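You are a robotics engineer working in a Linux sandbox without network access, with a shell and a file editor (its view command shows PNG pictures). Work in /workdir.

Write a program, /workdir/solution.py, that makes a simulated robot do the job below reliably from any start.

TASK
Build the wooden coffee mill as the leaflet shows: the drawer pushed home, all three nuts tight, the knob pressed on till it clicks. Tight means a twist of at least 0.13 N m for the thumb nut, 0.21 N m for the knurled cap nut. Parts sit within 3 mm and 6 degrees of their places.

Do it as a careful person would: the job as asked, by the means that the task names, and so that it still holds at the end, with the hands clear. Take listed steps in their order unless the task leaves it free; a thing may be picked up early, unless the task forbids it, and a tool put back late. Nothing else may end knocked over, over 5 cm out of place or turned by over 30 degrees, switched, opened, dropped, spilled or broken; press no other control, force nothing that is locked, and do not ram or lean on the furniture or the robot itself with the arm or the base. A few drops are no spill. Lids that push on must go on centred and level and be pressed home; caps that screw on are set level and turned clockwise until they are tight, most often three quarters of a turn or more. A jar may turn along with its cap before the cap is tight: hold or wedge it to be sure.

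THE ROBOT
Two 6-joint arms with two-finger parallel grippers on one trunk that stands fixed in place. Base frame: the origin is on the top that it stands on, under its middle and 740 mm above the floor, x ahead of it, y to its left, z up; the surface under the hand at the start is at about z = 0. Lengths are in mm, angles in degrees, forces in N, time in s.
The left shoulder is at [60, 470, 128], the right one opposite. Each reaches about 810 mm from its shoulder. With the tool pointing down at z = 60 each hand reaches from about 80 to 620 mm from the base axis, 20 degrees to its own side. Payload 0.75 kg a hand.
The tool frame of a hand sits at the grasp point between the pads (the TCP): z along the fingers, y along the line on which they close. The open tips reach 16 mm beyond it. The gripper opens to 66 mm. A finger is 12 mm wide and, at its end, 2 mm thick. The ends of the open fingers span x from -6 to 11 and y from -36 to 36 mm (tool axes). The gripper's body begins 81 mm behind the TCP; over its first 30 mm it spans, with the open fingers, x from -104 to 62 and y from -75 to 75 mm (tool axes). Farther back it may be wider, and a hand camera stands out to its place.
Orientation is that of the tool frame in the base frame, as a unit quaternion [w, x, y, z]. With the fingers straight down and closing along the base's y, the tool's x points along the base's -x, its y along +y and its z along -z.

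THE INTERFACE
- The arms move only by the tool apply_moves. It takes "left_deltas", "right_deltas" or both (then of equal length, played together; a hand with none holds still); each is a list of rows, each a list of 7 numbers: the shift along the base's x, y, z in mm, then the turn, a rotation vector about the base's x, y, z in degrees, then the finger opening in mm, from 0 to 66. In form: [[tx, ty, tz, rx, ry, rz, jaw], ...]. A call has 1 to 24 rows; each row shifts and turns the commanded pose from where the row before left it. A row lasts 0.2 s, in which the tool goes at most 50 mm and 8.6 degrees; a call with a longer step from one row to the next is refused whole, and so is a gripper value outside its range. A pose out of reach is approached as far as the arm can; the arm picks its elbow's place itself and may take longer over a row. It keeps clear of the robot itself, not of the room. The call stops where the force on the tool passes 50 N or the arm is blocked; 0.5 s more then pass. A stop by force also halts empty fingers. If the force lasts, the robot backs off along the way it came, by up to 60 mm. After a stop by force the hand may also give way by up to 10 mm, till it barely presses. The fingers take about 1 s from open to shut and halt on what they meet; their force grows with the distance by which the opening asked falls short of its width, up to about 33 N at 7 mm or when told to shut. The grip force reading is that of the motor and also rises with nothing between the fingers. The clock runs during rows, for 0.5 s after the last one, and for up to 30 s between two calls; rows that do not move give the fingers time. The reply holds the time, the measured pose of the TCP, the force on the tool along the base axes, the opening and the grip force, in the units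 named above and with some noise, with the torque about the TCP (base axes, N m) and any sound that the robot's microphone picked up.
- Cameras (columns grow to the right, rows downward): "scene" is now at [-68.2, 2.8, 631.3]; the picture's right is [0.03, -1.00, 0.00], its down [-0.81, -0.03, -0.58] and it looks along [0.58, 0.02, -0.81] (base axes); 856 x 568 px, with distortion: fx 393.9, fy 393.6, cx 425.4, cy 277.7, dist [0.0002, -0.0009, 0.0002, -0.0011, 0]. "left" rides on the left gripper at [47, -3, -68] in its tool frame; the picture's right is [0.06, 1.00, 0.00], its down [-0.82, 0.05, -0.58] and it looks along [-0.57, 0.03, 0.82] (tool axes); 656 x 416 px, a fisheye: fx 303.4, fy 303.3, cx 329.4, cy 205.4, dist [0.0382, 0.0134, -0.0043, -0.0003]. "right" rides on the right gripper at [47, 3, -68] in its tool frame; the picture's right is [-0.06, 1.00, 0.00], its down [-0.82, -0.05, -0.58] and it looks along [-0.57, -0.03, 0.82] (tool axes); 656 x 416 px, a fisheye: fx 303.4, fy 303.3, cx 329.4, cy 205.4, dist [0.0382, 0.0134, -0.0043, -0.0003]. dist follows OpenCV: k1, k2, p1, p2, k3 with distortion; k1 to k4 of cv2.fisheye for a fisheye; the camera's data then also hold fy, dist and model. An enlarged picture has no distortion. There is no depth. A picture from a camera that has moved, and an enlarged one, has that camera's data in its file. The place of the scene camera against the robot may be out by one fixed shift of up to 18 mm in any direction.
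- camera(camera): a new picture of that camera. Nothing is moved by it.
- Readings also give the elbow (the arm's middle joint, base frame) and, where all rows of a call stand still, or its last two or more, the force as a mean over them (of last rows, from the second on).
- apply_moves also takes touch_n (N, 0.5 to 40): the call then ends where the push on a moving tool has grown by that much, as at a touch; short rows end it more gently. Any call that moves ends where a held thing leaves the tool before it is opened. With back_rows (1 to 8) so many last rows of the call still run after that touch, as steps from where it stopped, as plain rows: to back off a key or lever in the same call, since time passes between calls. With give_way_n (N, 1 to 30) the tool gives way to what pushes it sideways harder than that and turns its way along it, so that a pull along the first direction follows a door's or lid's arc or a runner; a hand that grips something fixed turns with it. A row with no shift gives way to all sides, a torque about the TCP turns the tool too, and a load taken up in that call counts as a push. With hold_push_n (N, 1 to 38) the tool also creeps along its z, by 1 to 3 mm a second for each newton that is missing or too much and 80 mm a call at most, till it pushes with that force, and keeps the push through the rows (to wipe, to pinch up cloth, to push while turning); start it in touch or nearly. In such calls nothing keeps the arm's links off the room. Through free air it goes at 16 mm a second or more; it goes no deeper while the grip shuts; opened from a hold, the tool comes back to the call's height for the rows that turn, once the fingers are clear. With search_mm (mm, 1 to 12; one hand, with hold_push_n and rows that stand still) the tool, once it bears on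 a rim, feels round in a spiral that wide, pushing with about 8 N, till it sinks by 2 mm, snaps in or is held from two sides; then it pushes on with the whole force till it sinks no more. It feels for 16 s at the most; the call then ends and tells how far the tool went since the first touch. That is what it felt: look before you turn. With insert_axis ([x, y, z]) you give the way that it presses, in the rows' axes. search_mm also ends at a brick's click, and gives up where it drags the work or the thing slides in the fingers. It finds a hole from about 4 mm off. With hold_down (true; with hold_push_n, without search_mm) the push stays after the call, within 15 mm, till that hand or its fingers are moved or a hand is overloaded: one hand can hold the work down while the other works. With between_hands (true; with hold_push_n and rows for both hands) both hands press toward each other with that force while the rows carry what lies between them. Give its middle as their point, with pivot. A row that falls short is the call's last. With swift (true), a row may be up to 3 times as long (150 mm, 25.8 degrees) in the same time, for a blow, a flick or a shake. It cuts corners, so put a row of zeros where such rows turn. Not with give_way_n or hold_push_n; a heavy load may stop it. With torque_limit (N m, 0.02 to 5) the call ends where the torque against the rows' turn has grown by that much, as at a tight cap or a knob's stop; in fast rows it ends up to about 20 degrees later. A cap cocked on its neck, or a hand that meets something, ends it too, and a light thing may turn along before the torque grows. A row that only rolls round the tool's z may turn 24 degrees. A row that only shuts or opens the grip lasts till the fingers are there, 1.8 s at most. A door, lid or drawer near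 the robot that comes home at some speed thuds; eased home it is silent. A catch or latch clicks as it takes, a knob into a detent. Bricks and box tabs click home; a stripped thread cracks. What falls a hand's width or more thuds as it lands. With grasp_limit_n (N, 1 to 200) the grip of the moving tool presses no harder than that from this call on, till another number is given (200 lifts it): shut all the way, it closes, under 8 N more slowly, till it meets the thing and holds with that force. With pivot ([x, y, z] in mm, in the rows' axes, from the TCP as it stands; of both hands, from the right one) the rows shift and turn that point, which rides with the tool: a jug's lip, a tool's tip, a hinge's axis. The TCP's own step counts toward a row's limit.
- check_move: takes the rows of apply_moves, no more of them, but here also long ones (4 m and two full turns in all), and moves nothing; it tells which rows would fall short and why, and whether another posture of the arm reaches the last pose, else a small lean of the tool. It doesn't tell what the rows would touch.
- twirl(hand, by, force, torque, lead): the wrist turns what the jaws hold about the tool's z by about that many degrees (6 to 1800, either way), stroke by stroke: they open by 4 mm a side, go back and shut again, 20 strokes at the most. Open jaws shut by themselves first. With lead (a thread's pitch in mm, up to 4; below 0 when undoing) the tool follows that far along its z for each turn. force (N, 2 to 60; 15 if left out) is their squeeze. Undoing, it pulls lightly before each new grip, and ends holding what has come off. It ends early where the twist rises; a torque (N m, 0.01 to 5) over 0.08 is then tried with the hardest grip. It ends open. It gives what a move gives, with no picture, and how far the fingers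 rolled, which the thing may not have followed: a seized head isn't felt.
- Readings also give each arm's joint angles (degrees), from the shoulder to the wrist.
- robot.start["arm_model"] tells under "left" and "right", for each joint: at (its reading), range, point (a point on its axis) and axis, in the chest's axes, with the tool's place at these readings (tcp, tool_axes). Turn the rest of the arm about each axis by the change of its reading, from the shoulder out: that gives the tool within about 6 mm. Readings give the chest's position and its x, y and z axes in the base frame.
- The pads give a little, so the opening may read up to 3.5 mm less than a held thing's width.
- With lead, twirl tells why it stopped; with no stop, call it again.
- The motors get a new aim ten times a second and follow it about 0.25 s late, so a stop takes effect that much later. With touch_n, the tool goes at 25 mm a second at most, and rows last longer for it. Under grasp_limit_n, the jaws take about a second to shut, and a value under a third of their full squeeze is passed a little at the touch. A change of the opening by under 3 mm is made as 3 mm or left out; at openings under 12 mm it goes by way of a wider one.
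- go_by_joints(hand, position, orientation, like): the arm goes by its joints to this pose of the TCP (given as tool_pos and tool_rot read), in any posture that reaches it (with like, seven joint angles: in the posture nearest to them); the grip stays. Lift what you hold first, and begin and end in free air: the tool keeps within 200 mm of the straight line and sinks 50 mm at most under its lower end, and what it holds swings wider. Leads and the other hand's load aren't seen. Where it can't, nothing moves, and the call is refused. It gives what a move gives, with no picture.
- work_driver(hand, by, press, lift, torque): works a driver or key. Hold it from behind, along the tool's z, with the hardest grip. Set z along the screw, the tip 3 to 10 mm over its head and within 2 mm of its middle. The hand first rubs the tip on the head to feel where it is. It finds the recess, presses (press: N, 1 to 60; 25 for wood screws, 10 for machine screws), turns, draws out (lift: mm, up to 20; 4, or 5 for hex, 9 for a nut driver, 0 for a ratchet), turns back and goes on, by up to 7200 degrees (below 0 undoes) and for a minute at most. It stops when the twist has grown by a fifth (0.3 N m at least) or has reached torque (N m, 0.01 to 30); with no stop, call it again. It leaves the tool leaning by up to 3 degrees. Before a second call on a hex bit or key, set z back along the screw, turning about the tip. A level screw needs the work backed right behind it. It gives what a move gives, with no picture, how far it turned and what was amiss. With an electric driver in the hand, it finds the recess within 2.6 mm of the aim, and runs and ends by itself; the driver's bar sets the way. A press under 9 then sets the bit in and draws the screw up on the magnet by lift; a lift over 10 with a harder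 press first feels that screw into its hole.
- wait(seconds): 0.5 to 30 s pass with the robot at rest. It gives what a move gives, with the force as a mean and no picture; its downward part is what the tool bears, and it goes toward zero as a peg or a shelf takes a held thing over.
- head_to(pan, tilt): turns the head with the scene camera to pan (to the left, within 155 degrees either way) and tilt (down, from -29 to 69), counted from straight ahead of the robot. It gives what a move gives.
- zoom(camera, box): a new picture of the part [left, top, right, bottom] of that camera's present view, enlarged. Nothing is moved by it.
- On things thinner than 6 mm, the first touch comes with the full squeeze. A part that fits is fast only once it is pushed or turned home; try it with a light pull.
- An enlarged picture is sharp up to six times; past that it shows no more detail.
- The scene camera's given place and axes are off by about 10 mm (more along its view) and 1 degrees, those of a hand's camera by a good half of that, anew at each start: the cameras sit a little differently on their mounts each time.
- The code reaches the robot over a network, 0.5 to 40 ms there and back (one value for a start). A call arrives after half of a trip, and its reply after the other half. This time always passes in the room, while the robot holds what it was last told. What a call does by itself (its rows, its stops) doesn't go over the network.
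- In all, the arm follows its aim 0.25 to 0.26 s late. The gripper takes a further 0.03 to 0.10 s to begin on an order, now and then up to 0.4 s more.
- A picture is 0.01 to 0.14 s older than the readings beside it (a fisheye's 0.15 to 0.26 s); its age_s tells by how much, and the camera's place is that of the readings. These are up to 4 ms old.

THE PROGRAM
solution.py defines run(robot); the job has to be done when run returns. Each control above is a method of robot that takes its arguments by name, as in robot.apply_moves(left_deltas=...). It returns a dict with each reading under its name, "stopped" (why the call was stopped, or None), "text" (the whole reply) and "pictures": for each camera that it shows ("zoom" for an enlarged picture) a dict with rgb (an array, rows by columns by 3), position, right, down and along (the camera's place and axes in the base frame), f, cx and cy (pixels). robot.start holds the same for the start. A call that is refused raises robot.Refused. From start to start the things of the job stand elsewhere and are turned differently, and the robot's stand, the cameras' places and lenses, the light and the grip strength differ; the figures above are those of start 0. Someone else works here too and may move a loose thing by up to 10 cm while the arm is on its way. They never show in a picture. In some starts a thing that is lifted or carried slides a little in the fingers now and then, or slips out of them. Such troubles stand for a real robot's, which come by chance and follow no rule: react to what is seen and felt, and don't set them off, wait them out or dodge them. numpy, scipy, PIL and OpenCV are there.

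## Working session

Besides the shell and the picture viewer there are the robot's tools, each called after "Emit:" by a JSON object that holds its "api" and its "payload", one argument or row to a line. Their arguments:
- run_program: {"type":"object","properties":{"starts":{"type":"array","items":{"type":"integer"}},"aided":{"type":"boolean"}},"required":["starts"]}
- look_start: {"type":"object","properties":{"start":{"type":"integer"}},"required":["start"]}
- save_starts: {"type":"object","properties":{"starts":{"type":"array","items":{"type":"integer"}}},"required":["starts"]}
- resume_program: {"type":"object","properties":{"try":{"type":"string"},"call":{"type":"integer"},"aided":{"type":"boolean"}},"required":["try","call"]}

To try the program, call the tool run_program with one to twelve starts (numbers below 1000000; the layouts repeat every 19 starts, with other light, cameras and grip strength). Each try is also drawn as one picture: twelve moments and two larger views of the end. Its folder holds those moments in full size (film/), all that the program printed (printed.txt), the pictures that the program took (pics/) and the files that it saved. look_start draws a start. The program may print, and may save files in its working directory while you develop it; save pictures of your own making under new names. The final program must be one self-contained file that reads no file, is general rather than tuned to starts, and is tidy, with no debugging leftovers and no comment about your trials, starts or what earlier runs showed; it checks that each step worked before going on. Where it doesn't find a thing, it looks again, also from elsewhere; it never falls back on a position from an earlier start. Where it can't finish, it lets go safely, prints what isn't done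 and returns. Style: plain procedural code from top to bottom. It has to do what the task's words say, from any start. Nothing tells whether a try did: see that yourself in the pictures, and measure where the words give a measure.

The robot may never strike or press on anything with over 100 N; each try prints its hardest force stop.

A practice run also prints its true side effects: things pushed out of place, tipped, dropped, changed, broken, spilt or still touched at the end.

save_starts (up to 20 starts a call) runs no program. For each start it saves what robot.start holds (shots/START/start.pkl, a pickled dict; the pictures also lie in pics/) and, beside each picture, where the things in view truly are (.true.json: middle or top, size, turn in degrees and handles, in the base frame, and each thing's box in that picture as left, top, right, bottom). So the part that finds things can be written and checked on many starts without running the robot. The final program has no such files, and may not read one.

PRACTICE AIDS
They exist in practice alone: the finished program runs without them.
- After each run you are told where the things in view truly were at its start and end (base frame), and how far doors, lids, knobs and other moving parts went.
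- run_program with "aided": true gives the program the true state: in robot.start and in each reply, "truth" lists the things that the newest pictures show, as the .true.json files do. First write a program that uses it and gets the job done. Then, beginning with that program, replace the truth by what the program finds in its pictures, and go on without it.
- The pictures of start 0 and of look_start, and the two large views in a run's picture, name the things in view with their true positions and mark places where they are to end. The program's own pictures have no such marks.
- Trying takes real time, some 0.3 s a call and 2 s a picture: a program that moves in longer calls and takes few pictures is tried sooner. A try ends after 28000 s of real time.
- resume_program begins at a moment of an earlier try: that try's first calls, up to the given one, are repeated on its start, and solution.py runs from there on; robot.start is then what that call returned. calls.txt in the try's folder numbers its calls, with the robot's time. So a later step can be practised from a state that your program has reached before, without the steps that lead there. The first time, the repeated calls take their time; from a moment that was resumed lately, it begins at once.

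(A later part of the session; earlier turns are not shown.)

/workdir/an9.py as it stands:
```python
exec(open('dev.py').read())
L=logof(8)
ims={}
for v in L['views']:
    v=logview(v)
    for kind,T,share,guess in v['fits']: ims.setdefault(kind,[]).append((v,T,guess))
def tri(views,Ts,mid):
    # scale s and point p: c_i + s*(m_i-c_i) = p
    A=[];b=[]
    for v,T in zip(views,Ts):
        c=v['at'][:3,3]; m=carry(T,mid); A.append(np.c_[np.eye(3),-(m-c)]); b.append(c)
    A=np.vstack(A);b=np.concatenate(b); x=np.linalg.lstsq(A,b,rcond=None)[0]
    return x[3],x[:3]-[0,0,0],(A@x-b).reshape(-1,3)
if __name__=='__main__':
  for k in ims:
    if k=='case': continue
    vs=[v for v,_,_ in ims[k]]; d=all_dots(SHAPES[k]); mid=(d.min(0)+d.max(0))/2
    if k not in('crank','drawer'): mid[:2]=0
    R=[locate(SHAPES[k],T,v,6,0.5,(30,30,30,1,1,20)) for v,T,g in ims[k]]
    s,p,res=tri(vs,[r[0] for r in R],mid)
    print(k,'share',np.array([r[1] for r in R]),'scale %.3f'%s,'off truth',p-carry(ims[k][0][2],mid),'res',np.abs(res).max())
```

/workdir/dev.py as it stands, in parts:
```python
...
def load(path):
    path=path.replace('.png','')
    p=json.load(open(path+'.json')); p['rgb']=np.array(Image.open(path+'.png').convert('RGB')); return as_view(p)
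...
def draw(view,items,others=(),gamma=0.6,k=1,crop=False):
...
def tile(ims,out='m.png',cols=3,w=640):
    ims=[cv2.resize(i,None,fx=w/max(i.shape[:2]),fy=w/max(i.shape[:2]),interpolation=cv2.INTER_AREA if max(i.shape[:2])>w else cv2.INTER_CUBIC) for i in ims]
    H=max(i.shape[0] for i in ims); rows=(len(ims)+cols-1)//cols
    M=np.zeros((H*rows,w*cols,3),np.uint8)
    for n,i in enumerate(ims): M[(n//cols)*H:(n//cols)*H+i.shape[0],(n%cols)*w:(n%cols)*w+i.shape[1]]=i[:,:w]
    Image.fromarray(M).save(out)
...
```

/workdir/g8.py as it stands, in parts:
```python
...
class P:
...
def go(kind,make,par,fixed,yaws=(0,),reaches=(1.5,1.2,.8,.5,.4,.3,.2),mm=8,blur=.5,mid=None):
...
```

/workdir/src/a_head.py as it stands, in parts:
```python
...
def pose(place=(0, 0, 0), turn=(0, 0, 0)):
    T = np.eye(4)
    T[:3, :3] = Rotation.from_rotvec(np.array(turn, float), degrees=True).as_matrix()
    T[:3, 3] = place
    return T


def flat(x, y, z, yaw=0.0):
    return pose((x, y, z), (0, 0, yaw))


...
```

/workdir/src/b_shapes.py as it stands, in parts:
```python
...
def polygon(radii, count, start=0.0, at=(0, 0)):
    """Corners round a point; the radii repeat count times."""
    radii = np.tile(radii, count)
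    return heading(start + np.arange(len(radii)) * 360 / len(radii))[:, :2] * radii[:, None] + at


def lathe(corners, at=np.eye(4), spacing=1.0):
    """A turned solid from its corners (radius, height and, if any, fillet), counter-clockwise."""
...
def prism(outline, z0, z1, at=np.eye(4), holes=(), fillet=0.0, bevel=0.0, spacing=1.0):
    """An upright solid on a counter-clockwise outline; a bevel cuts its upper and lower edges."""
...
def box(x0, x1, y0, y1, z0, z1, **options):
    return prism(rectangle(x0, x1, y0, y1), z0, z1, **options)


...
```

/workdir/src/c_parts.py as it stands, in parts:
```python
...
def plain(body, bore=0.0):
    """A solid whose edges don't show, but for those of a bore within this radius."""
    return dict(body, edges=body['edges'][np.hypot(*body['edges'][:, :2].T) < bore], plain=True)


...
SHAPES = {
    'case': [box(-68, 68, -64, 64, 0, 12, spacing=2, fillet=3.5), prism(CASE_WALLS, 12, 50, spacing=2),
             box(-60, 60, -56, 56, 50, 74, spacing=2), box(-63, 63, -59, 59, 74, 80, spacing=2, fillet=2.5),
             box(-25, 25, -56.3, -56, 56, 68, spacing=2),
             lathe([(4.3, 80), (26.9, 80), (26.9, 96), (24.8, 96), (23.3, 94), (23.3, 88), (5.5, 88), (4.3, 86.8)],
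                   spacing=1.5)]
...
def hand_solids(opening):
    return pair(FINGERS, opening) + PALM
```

View /workdir/m.png

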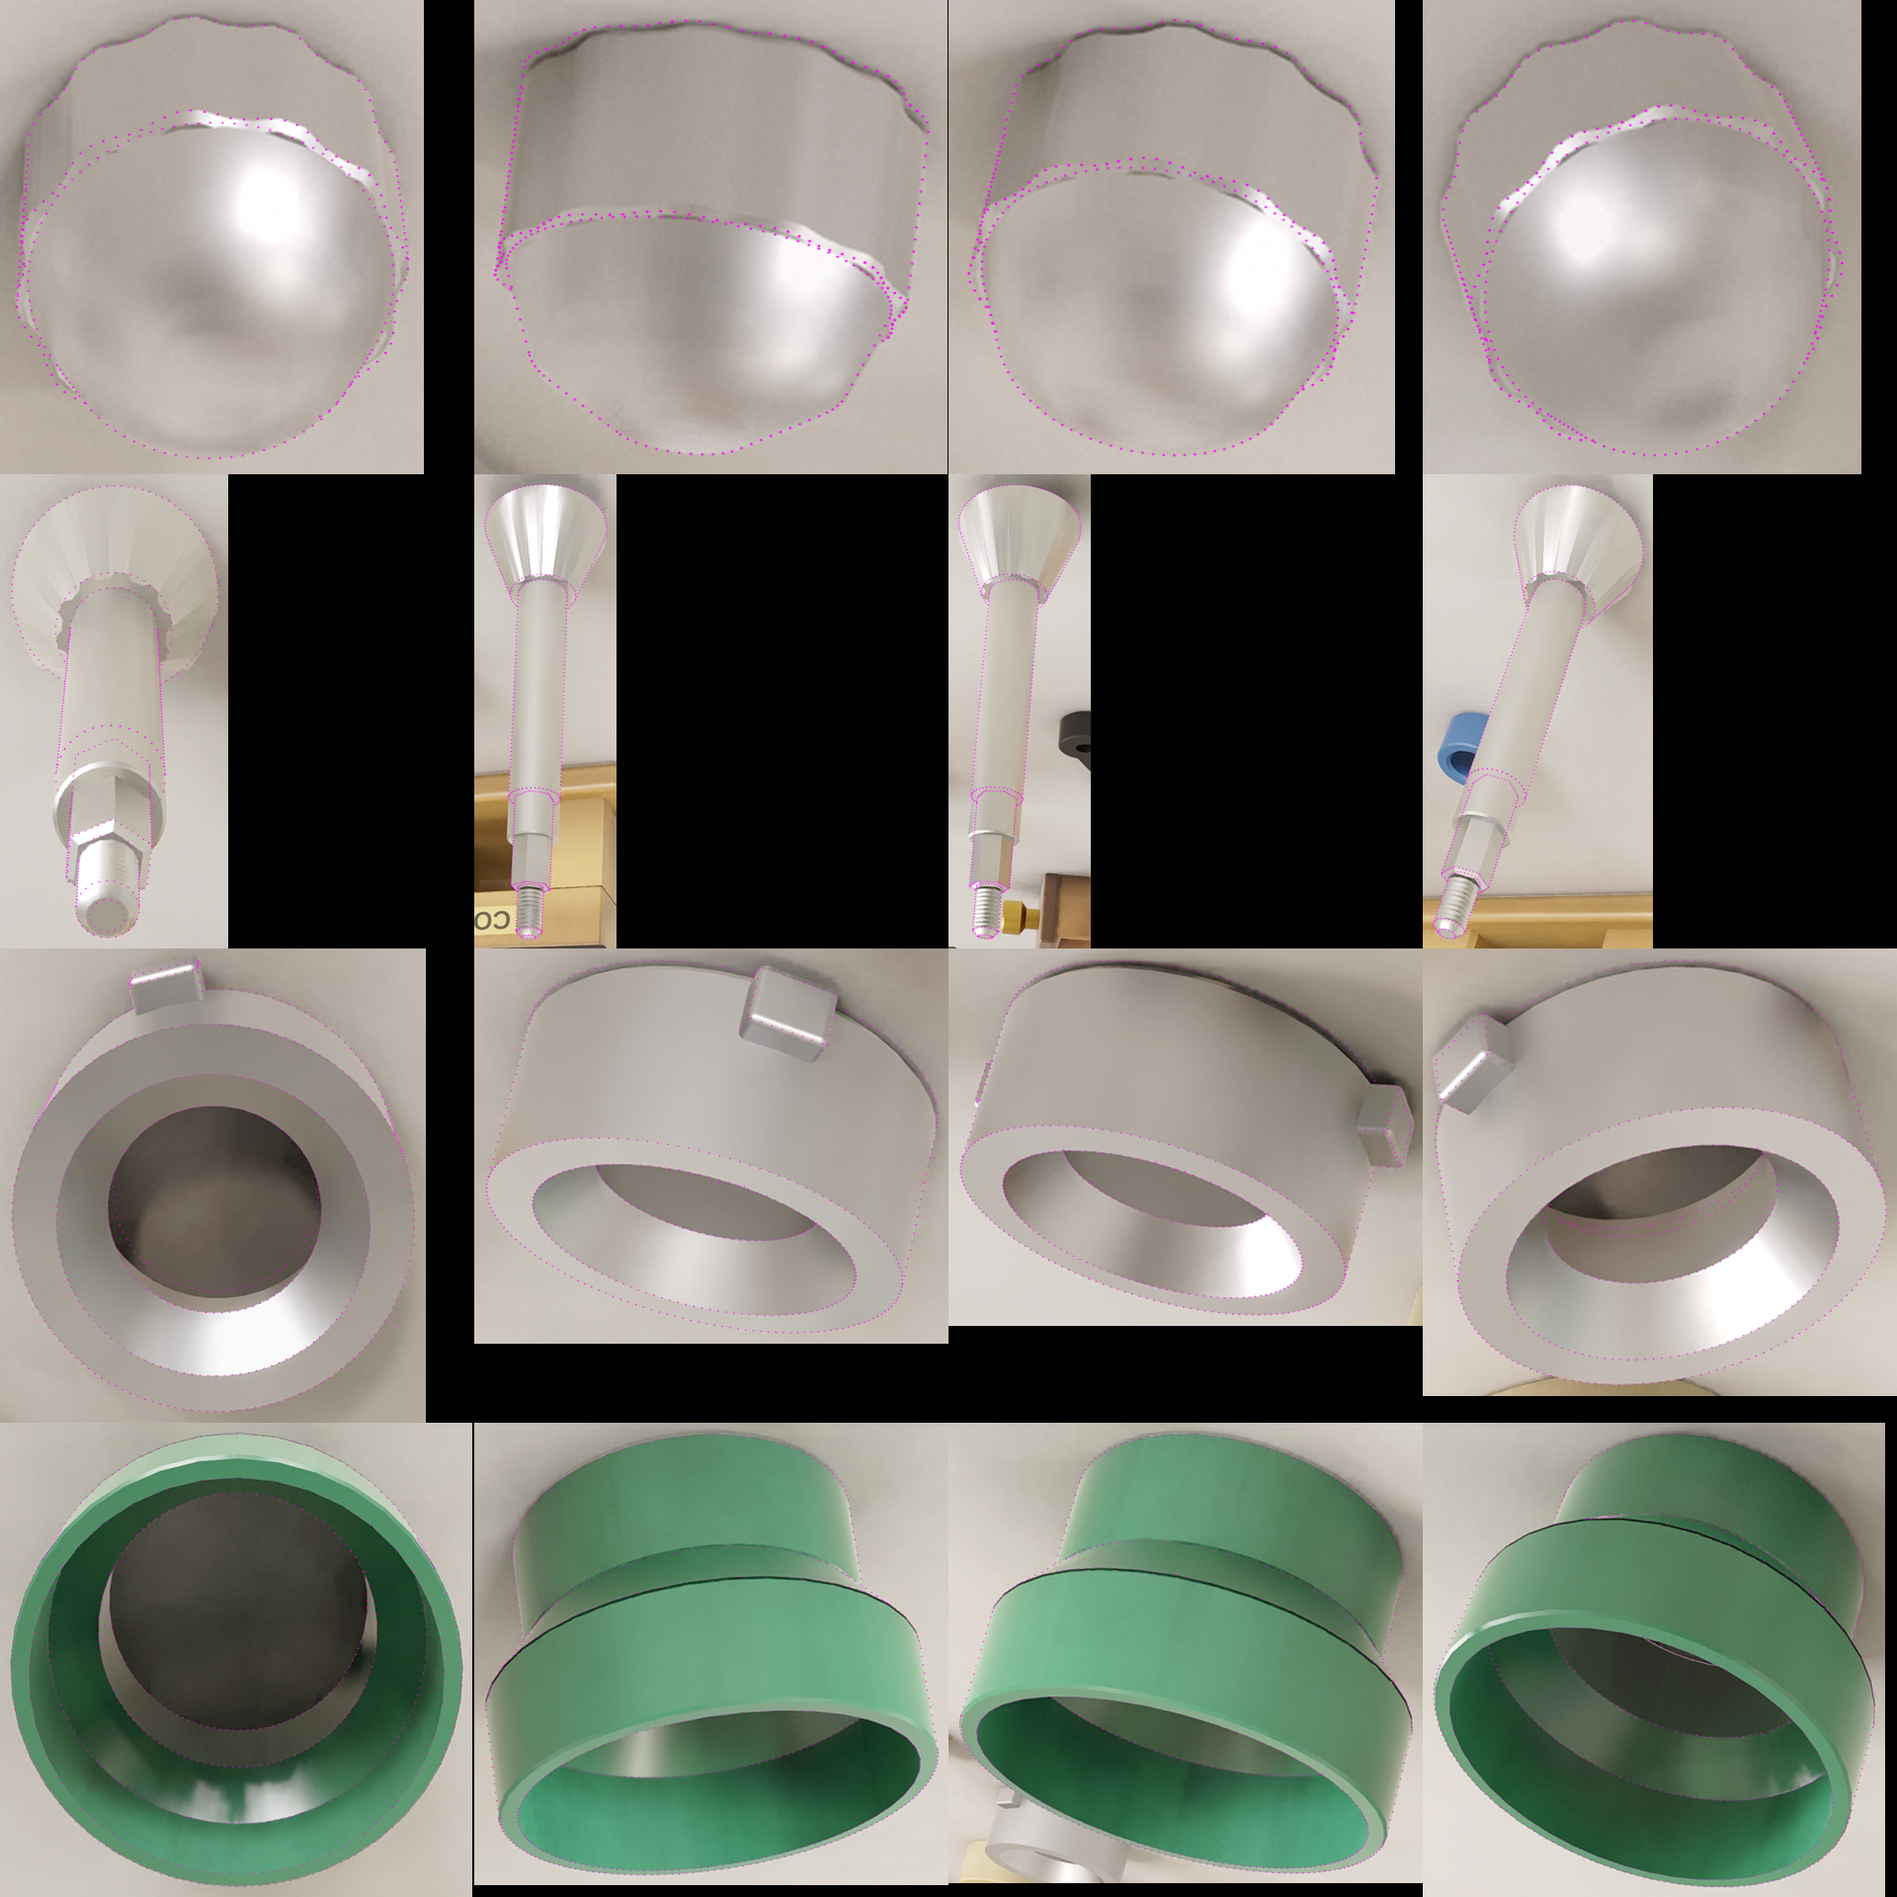

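```bash
cd /workdir && cat > g12.py <<'E'
from g8 import *
def shaft(p):
    g=P(p)
    return [lathe([(0,0),(4,0),(4,g.z0),(g.R,g.z0),(g.r1,g.z1),(g.r,g.z1),(g.r,g.z2-g.c),(g.r-g.c,g.z2),(0,g.z2)]),prism(polygon([g.hx],6,30),g.z2-2,g.z3,bevel=g.b,spacing=.7),lathe([(0,g.z3),(g.t,g.z3),(g.t,111-g.tc),(g.t-g.tc,111),(0,111)],spacing=.7)]
def ring(p):
    g=P(p); return [lathe([(g.rb,0),(g.R,0),(g.R,g.h),(g.rt,g.h),(g.ri,g.z1),(g.ri2,g.z0)])]+[box(-g.lw,g.lw,a,b,g.l0,g.l1,fillet=.5) for a,b in((22,g.L),(-g.L,-22))]
def bridge(p):
    g=P(p); return [lathe([(g.ri,g.c),(g.ri+g.c,0),(g.R,0,.8),(g.R,g.h,.8),(g.ri+g.c,g.h),(g.ri,g.h-g.c)])]+[lathe([(g.ei,g.ec),(g.ei+g.ec,0),(g.eR,0,.8),(g.eR,g.eh,.8),(g.ei+g.ec,g.eh),(g.ei,g.eh-g.ec)],flat(x,0,0)) for x in(-g.x,g.x)]+[box(a,b,-g.w,g.w,g.b0,g.b1,fillet=.8) for a,b in((-44,-9),(9,44))]
o=[]
o+=go('shaft',shaft,dict(z0=7,R=15,r1=7.9,z1=25,r=5.95,z2=87.5,c=.5,hx=4.65,z3=100,b=.8,t=2.9,tc=1.3),['z0'],(0,))
o+=go('ring',ring,dict(rb=17.5,R=22.95,h=19,rt=17.9,ri=12.7,ri2=12.8,z1=11.8,z0=3.5,lw=4,L=26.1,l0=1,l1=6.6),['R','rb'])
o+=go('bridge',bridge,dict(ri=6.35,c=.6,R=12.9,h=10,ei=3.45,ec=.5,eR=9.85,eh=10,x=50,w=6.8,b0=0,b1=9),['x'])
o+=[draw(v,[(SHAPES['crank'],T)],crop=True,k=2,gamma=.5) for v,T,g in ims['crank']]
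tile(o,cols=4,w=480)
E
python3 g12.py
```

```text
R=15.03(0.08) r1=8.00(0.07) z1=25.09(0.11) r=5.98(0.04) z2=88.11(0.15) c=0.43(0.04) hx=4.68(0.05) z3=100.09(0.13) b=0.84(0.04) t=2.96(0.04) tc=1.37(0.13)
shaft shares [0.38 0.38 0.41 0.38] scale 1.000 [0.44 2.74 0.73] res 0.27350970417231224 yaws [np.float64(0.3), np.float64(1.9), np.float64(-1.7), np.float64(-1.3)] [np.float64(0.5), np.float64(0.7), np.float64(0.1), np.float64(0.1)]
   scaled {'z0': np.float64(7.0), 'R': np.float64(15.03), 'r1': np.float64(8.0), 'z1': np.float64(25.09), 'r': np.float64(5.98), 'z2': np.float64(88.1), 'c': np.float64(0.43), 'hx': np.float64(4.68), 'z3': np.float64(100.09), 'b': np.float64(0.84), 't': np.float64(2.96), 'tc': np.float64(1.37)}
h=18.87(0.05) rt=17.92(0.02) ri=12.73(0.03) ri2=16.03(0.12) z1=11.84(0.06) z0=-0.05(0.16) lw=4.07(0.06) L=26.09(0.08) l0=1.00(0.11) l1=6.55(0.10)
ring shares [0.55 0.44 0.55 0.49] scale 1.002 [ 0.75 -0.17  1.61] res 0.7950182732612632 yaws [np.float64(0.4), np.float64(0.3), np.float64(-0.5), np.float64(0.4)] [np.float64(0.3), np.float64(0.1), np.float64(0.7), np.float64(0.3)]
   scaled {'rb': np.float64(17.53), 'R': np.float64(22.98), 'h': np.float64(18.9), 'rt': np.float64(17.95), 'ri': np.float64(12.75), 'ri2': np.float64(16.05), 'z1': np.float64(11.85), 'z0': np.float64(-0.05), 'lw': np.float64(4.08), 'L': np.float64(26.13), 'l0': np.float64(1.0), 'l1': np.float64(6.56)}
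ri=6.31(0.04) c=0.00(0.04) R=12.97(0.04) h=10.10(0.08) ei=3.50(0.04) ec=-0.00(0.04) eR=9.97(0.03) eh=10.08(0.07) w=6.69(0.05) b0=-0.12(0.12) b1=10.00(0.11)
bridge shares [0.47 0.56 0.66 0.64] scale 1.000 [-1.09  1.52  0.83] res 0.47415229577062235 yaws [np.float64(-0.3), np.float64(-0.4), np.float64(-0.4), np.float64(-0.3)] [np.float64(0.7), np.float64(0.1), np.float64(0.6), np.float64(0.5)]
   scaled {'ri': np.float64(6.31), 'c': np.float64(0.0), 'R': np.float64(12.96), 'h': np.float64(10.09), 'ei': np.float64(3.5), 'ec': np.float64(-0.0), 'eR': np.float64(9.97), 'eh': np.float64(10.08), 'x': np.float64(49.99), 'w': np.float64(6.69), 'b0': np.float64(-0.12), 'b1': np.float64(10.0)}
```

View /workdir/m.png

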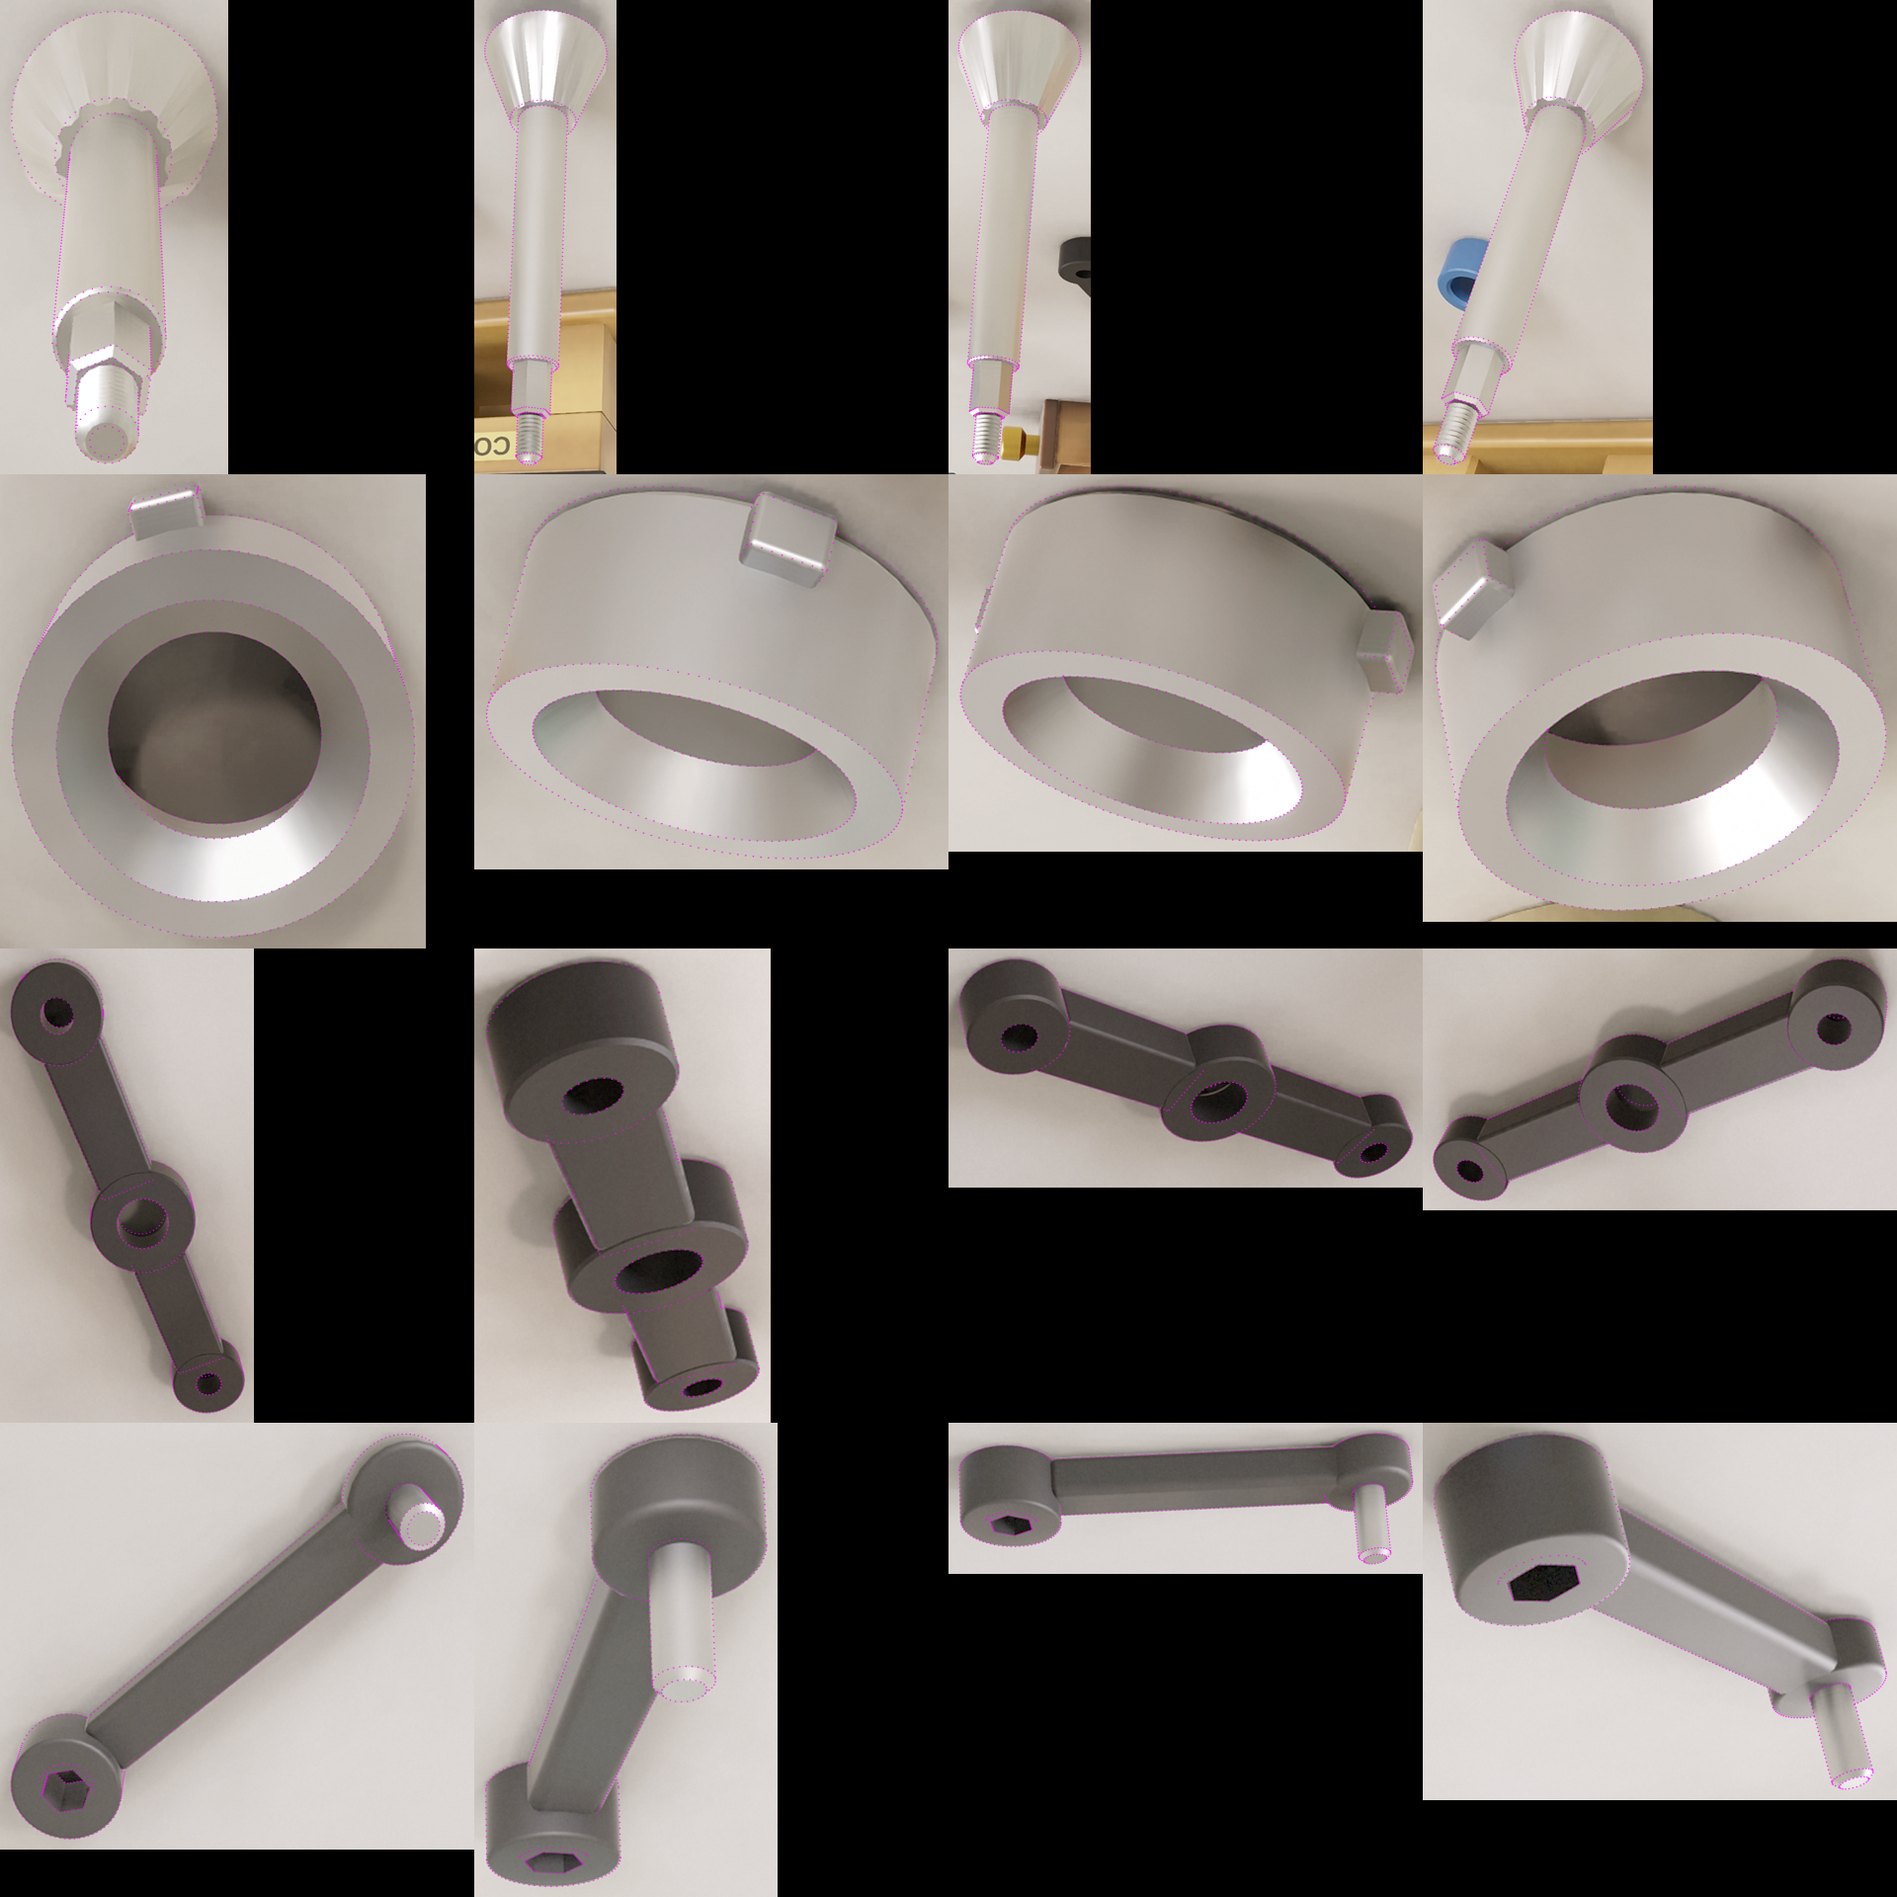

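```bash
cd /workdir && cat > g13.py <<'E'
from g8 import *
def crank(p):
    g=P(p)
    return [plain(lathe([(g.hx+.6,0),(8,0),(8,g.h),(g.hx+.6,g.h)]),0),lathe([(7,0,1),(g.ro,0,1),(g.ro,g.h,1),(7,g.h,1)]),plain(prism(polygon([7],6,30),0,g.h,holes=[polygon([g.hx],6,30)],spacing=.7),5.5),box(10,g.L-2,-g.w,g.w,g.b0,g.b1,fillet=1.5),
      lathe([(0,g.e0),(g.er,g.e0,1),(g.er,g.e1,1),(g.pr,g.e1),(g.pr,g.top-g.c),(g.pr-g.c,g.top),(0,g.top)],flat(g.L,0,0))]
o=go('crank',crank,dict(hx=4.9,ro=11,h=13,L=80,w=6,b0=0,b1=9,e0=0,er=10,e1=9,pr=3.5,top=25,c=1),['L'],blur=.6)
def knob(p):
    g=P(p); return [lathe([(g.hr,17),(g.hr,1),(g.hr+1,0),(g.r-.6,0),(g.r,.6),(g.r,g.z0),(g.R,g.z1,3),(g.R,g.z2),(g.rt,g.h),(0,g.h),(0,17)])]
o+=[draw(v,[(SHAPES['knob'],T)],crop=True,k=2,gamma=.5) for v,T,g in ims['knob']]
for n in (140,142,144):
    rgb,at,f,c,tool=pickle.load(open(f'runs/008_start2/hand{n}.pkl','rb'))
    v=dict(rgb=rgb,at=pose((0,0,5))@at,f=f,centre=c,fisheye=None,screens=[])
    o.append(draw(v,[(hand_solids(66),tool)],gamma=.45,k=2))
tile(o,cols=4,w=480)
tile(o[-3:],'m2.png',cols=3,w=650)
E
python3 g13.py
```

```text
hx=4.86(0.04) ro=10.95(0.04) h=13.34(0.08) w=5.85(0.04) b0=0.64(0.10) b1=8.99(0.11) e0=0.40(0.16) er=9.88(0.04) e1=9.15(0.15) pr=3.53(0.03) top=25.33(0.16) c=1.05(0.06)
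crank shares [0.56 0.48 0.64 0.56] scale 0.999 [-0.96 -0.02  0.1 ] res 0.9818290729994317 yaws [np.float64(-0.2), np.float64(-0.4), np.float64(-0.1), np.float64(-0.1)] [np.float64(0.4), np.float64(0.4), np.float64(0.5), np.float64(0.4)]
   scaled {'hx': np.float64(4.85), 'ro': np.float64(10.94), 'h': np.float64(13.32), 'L': np.float64(79.92), 'w': np.float64(5.85), 'b0': np.float64(0.64), 'b1': np.float64(8.99), 'e0': np.float64(0.4), 'er': np.float64(9.87), 'e1': np.float64(9.14), 'pr': np.float64(3.52), 'top': np.float64(25.3), 'c': np.float64(1.04)}
```

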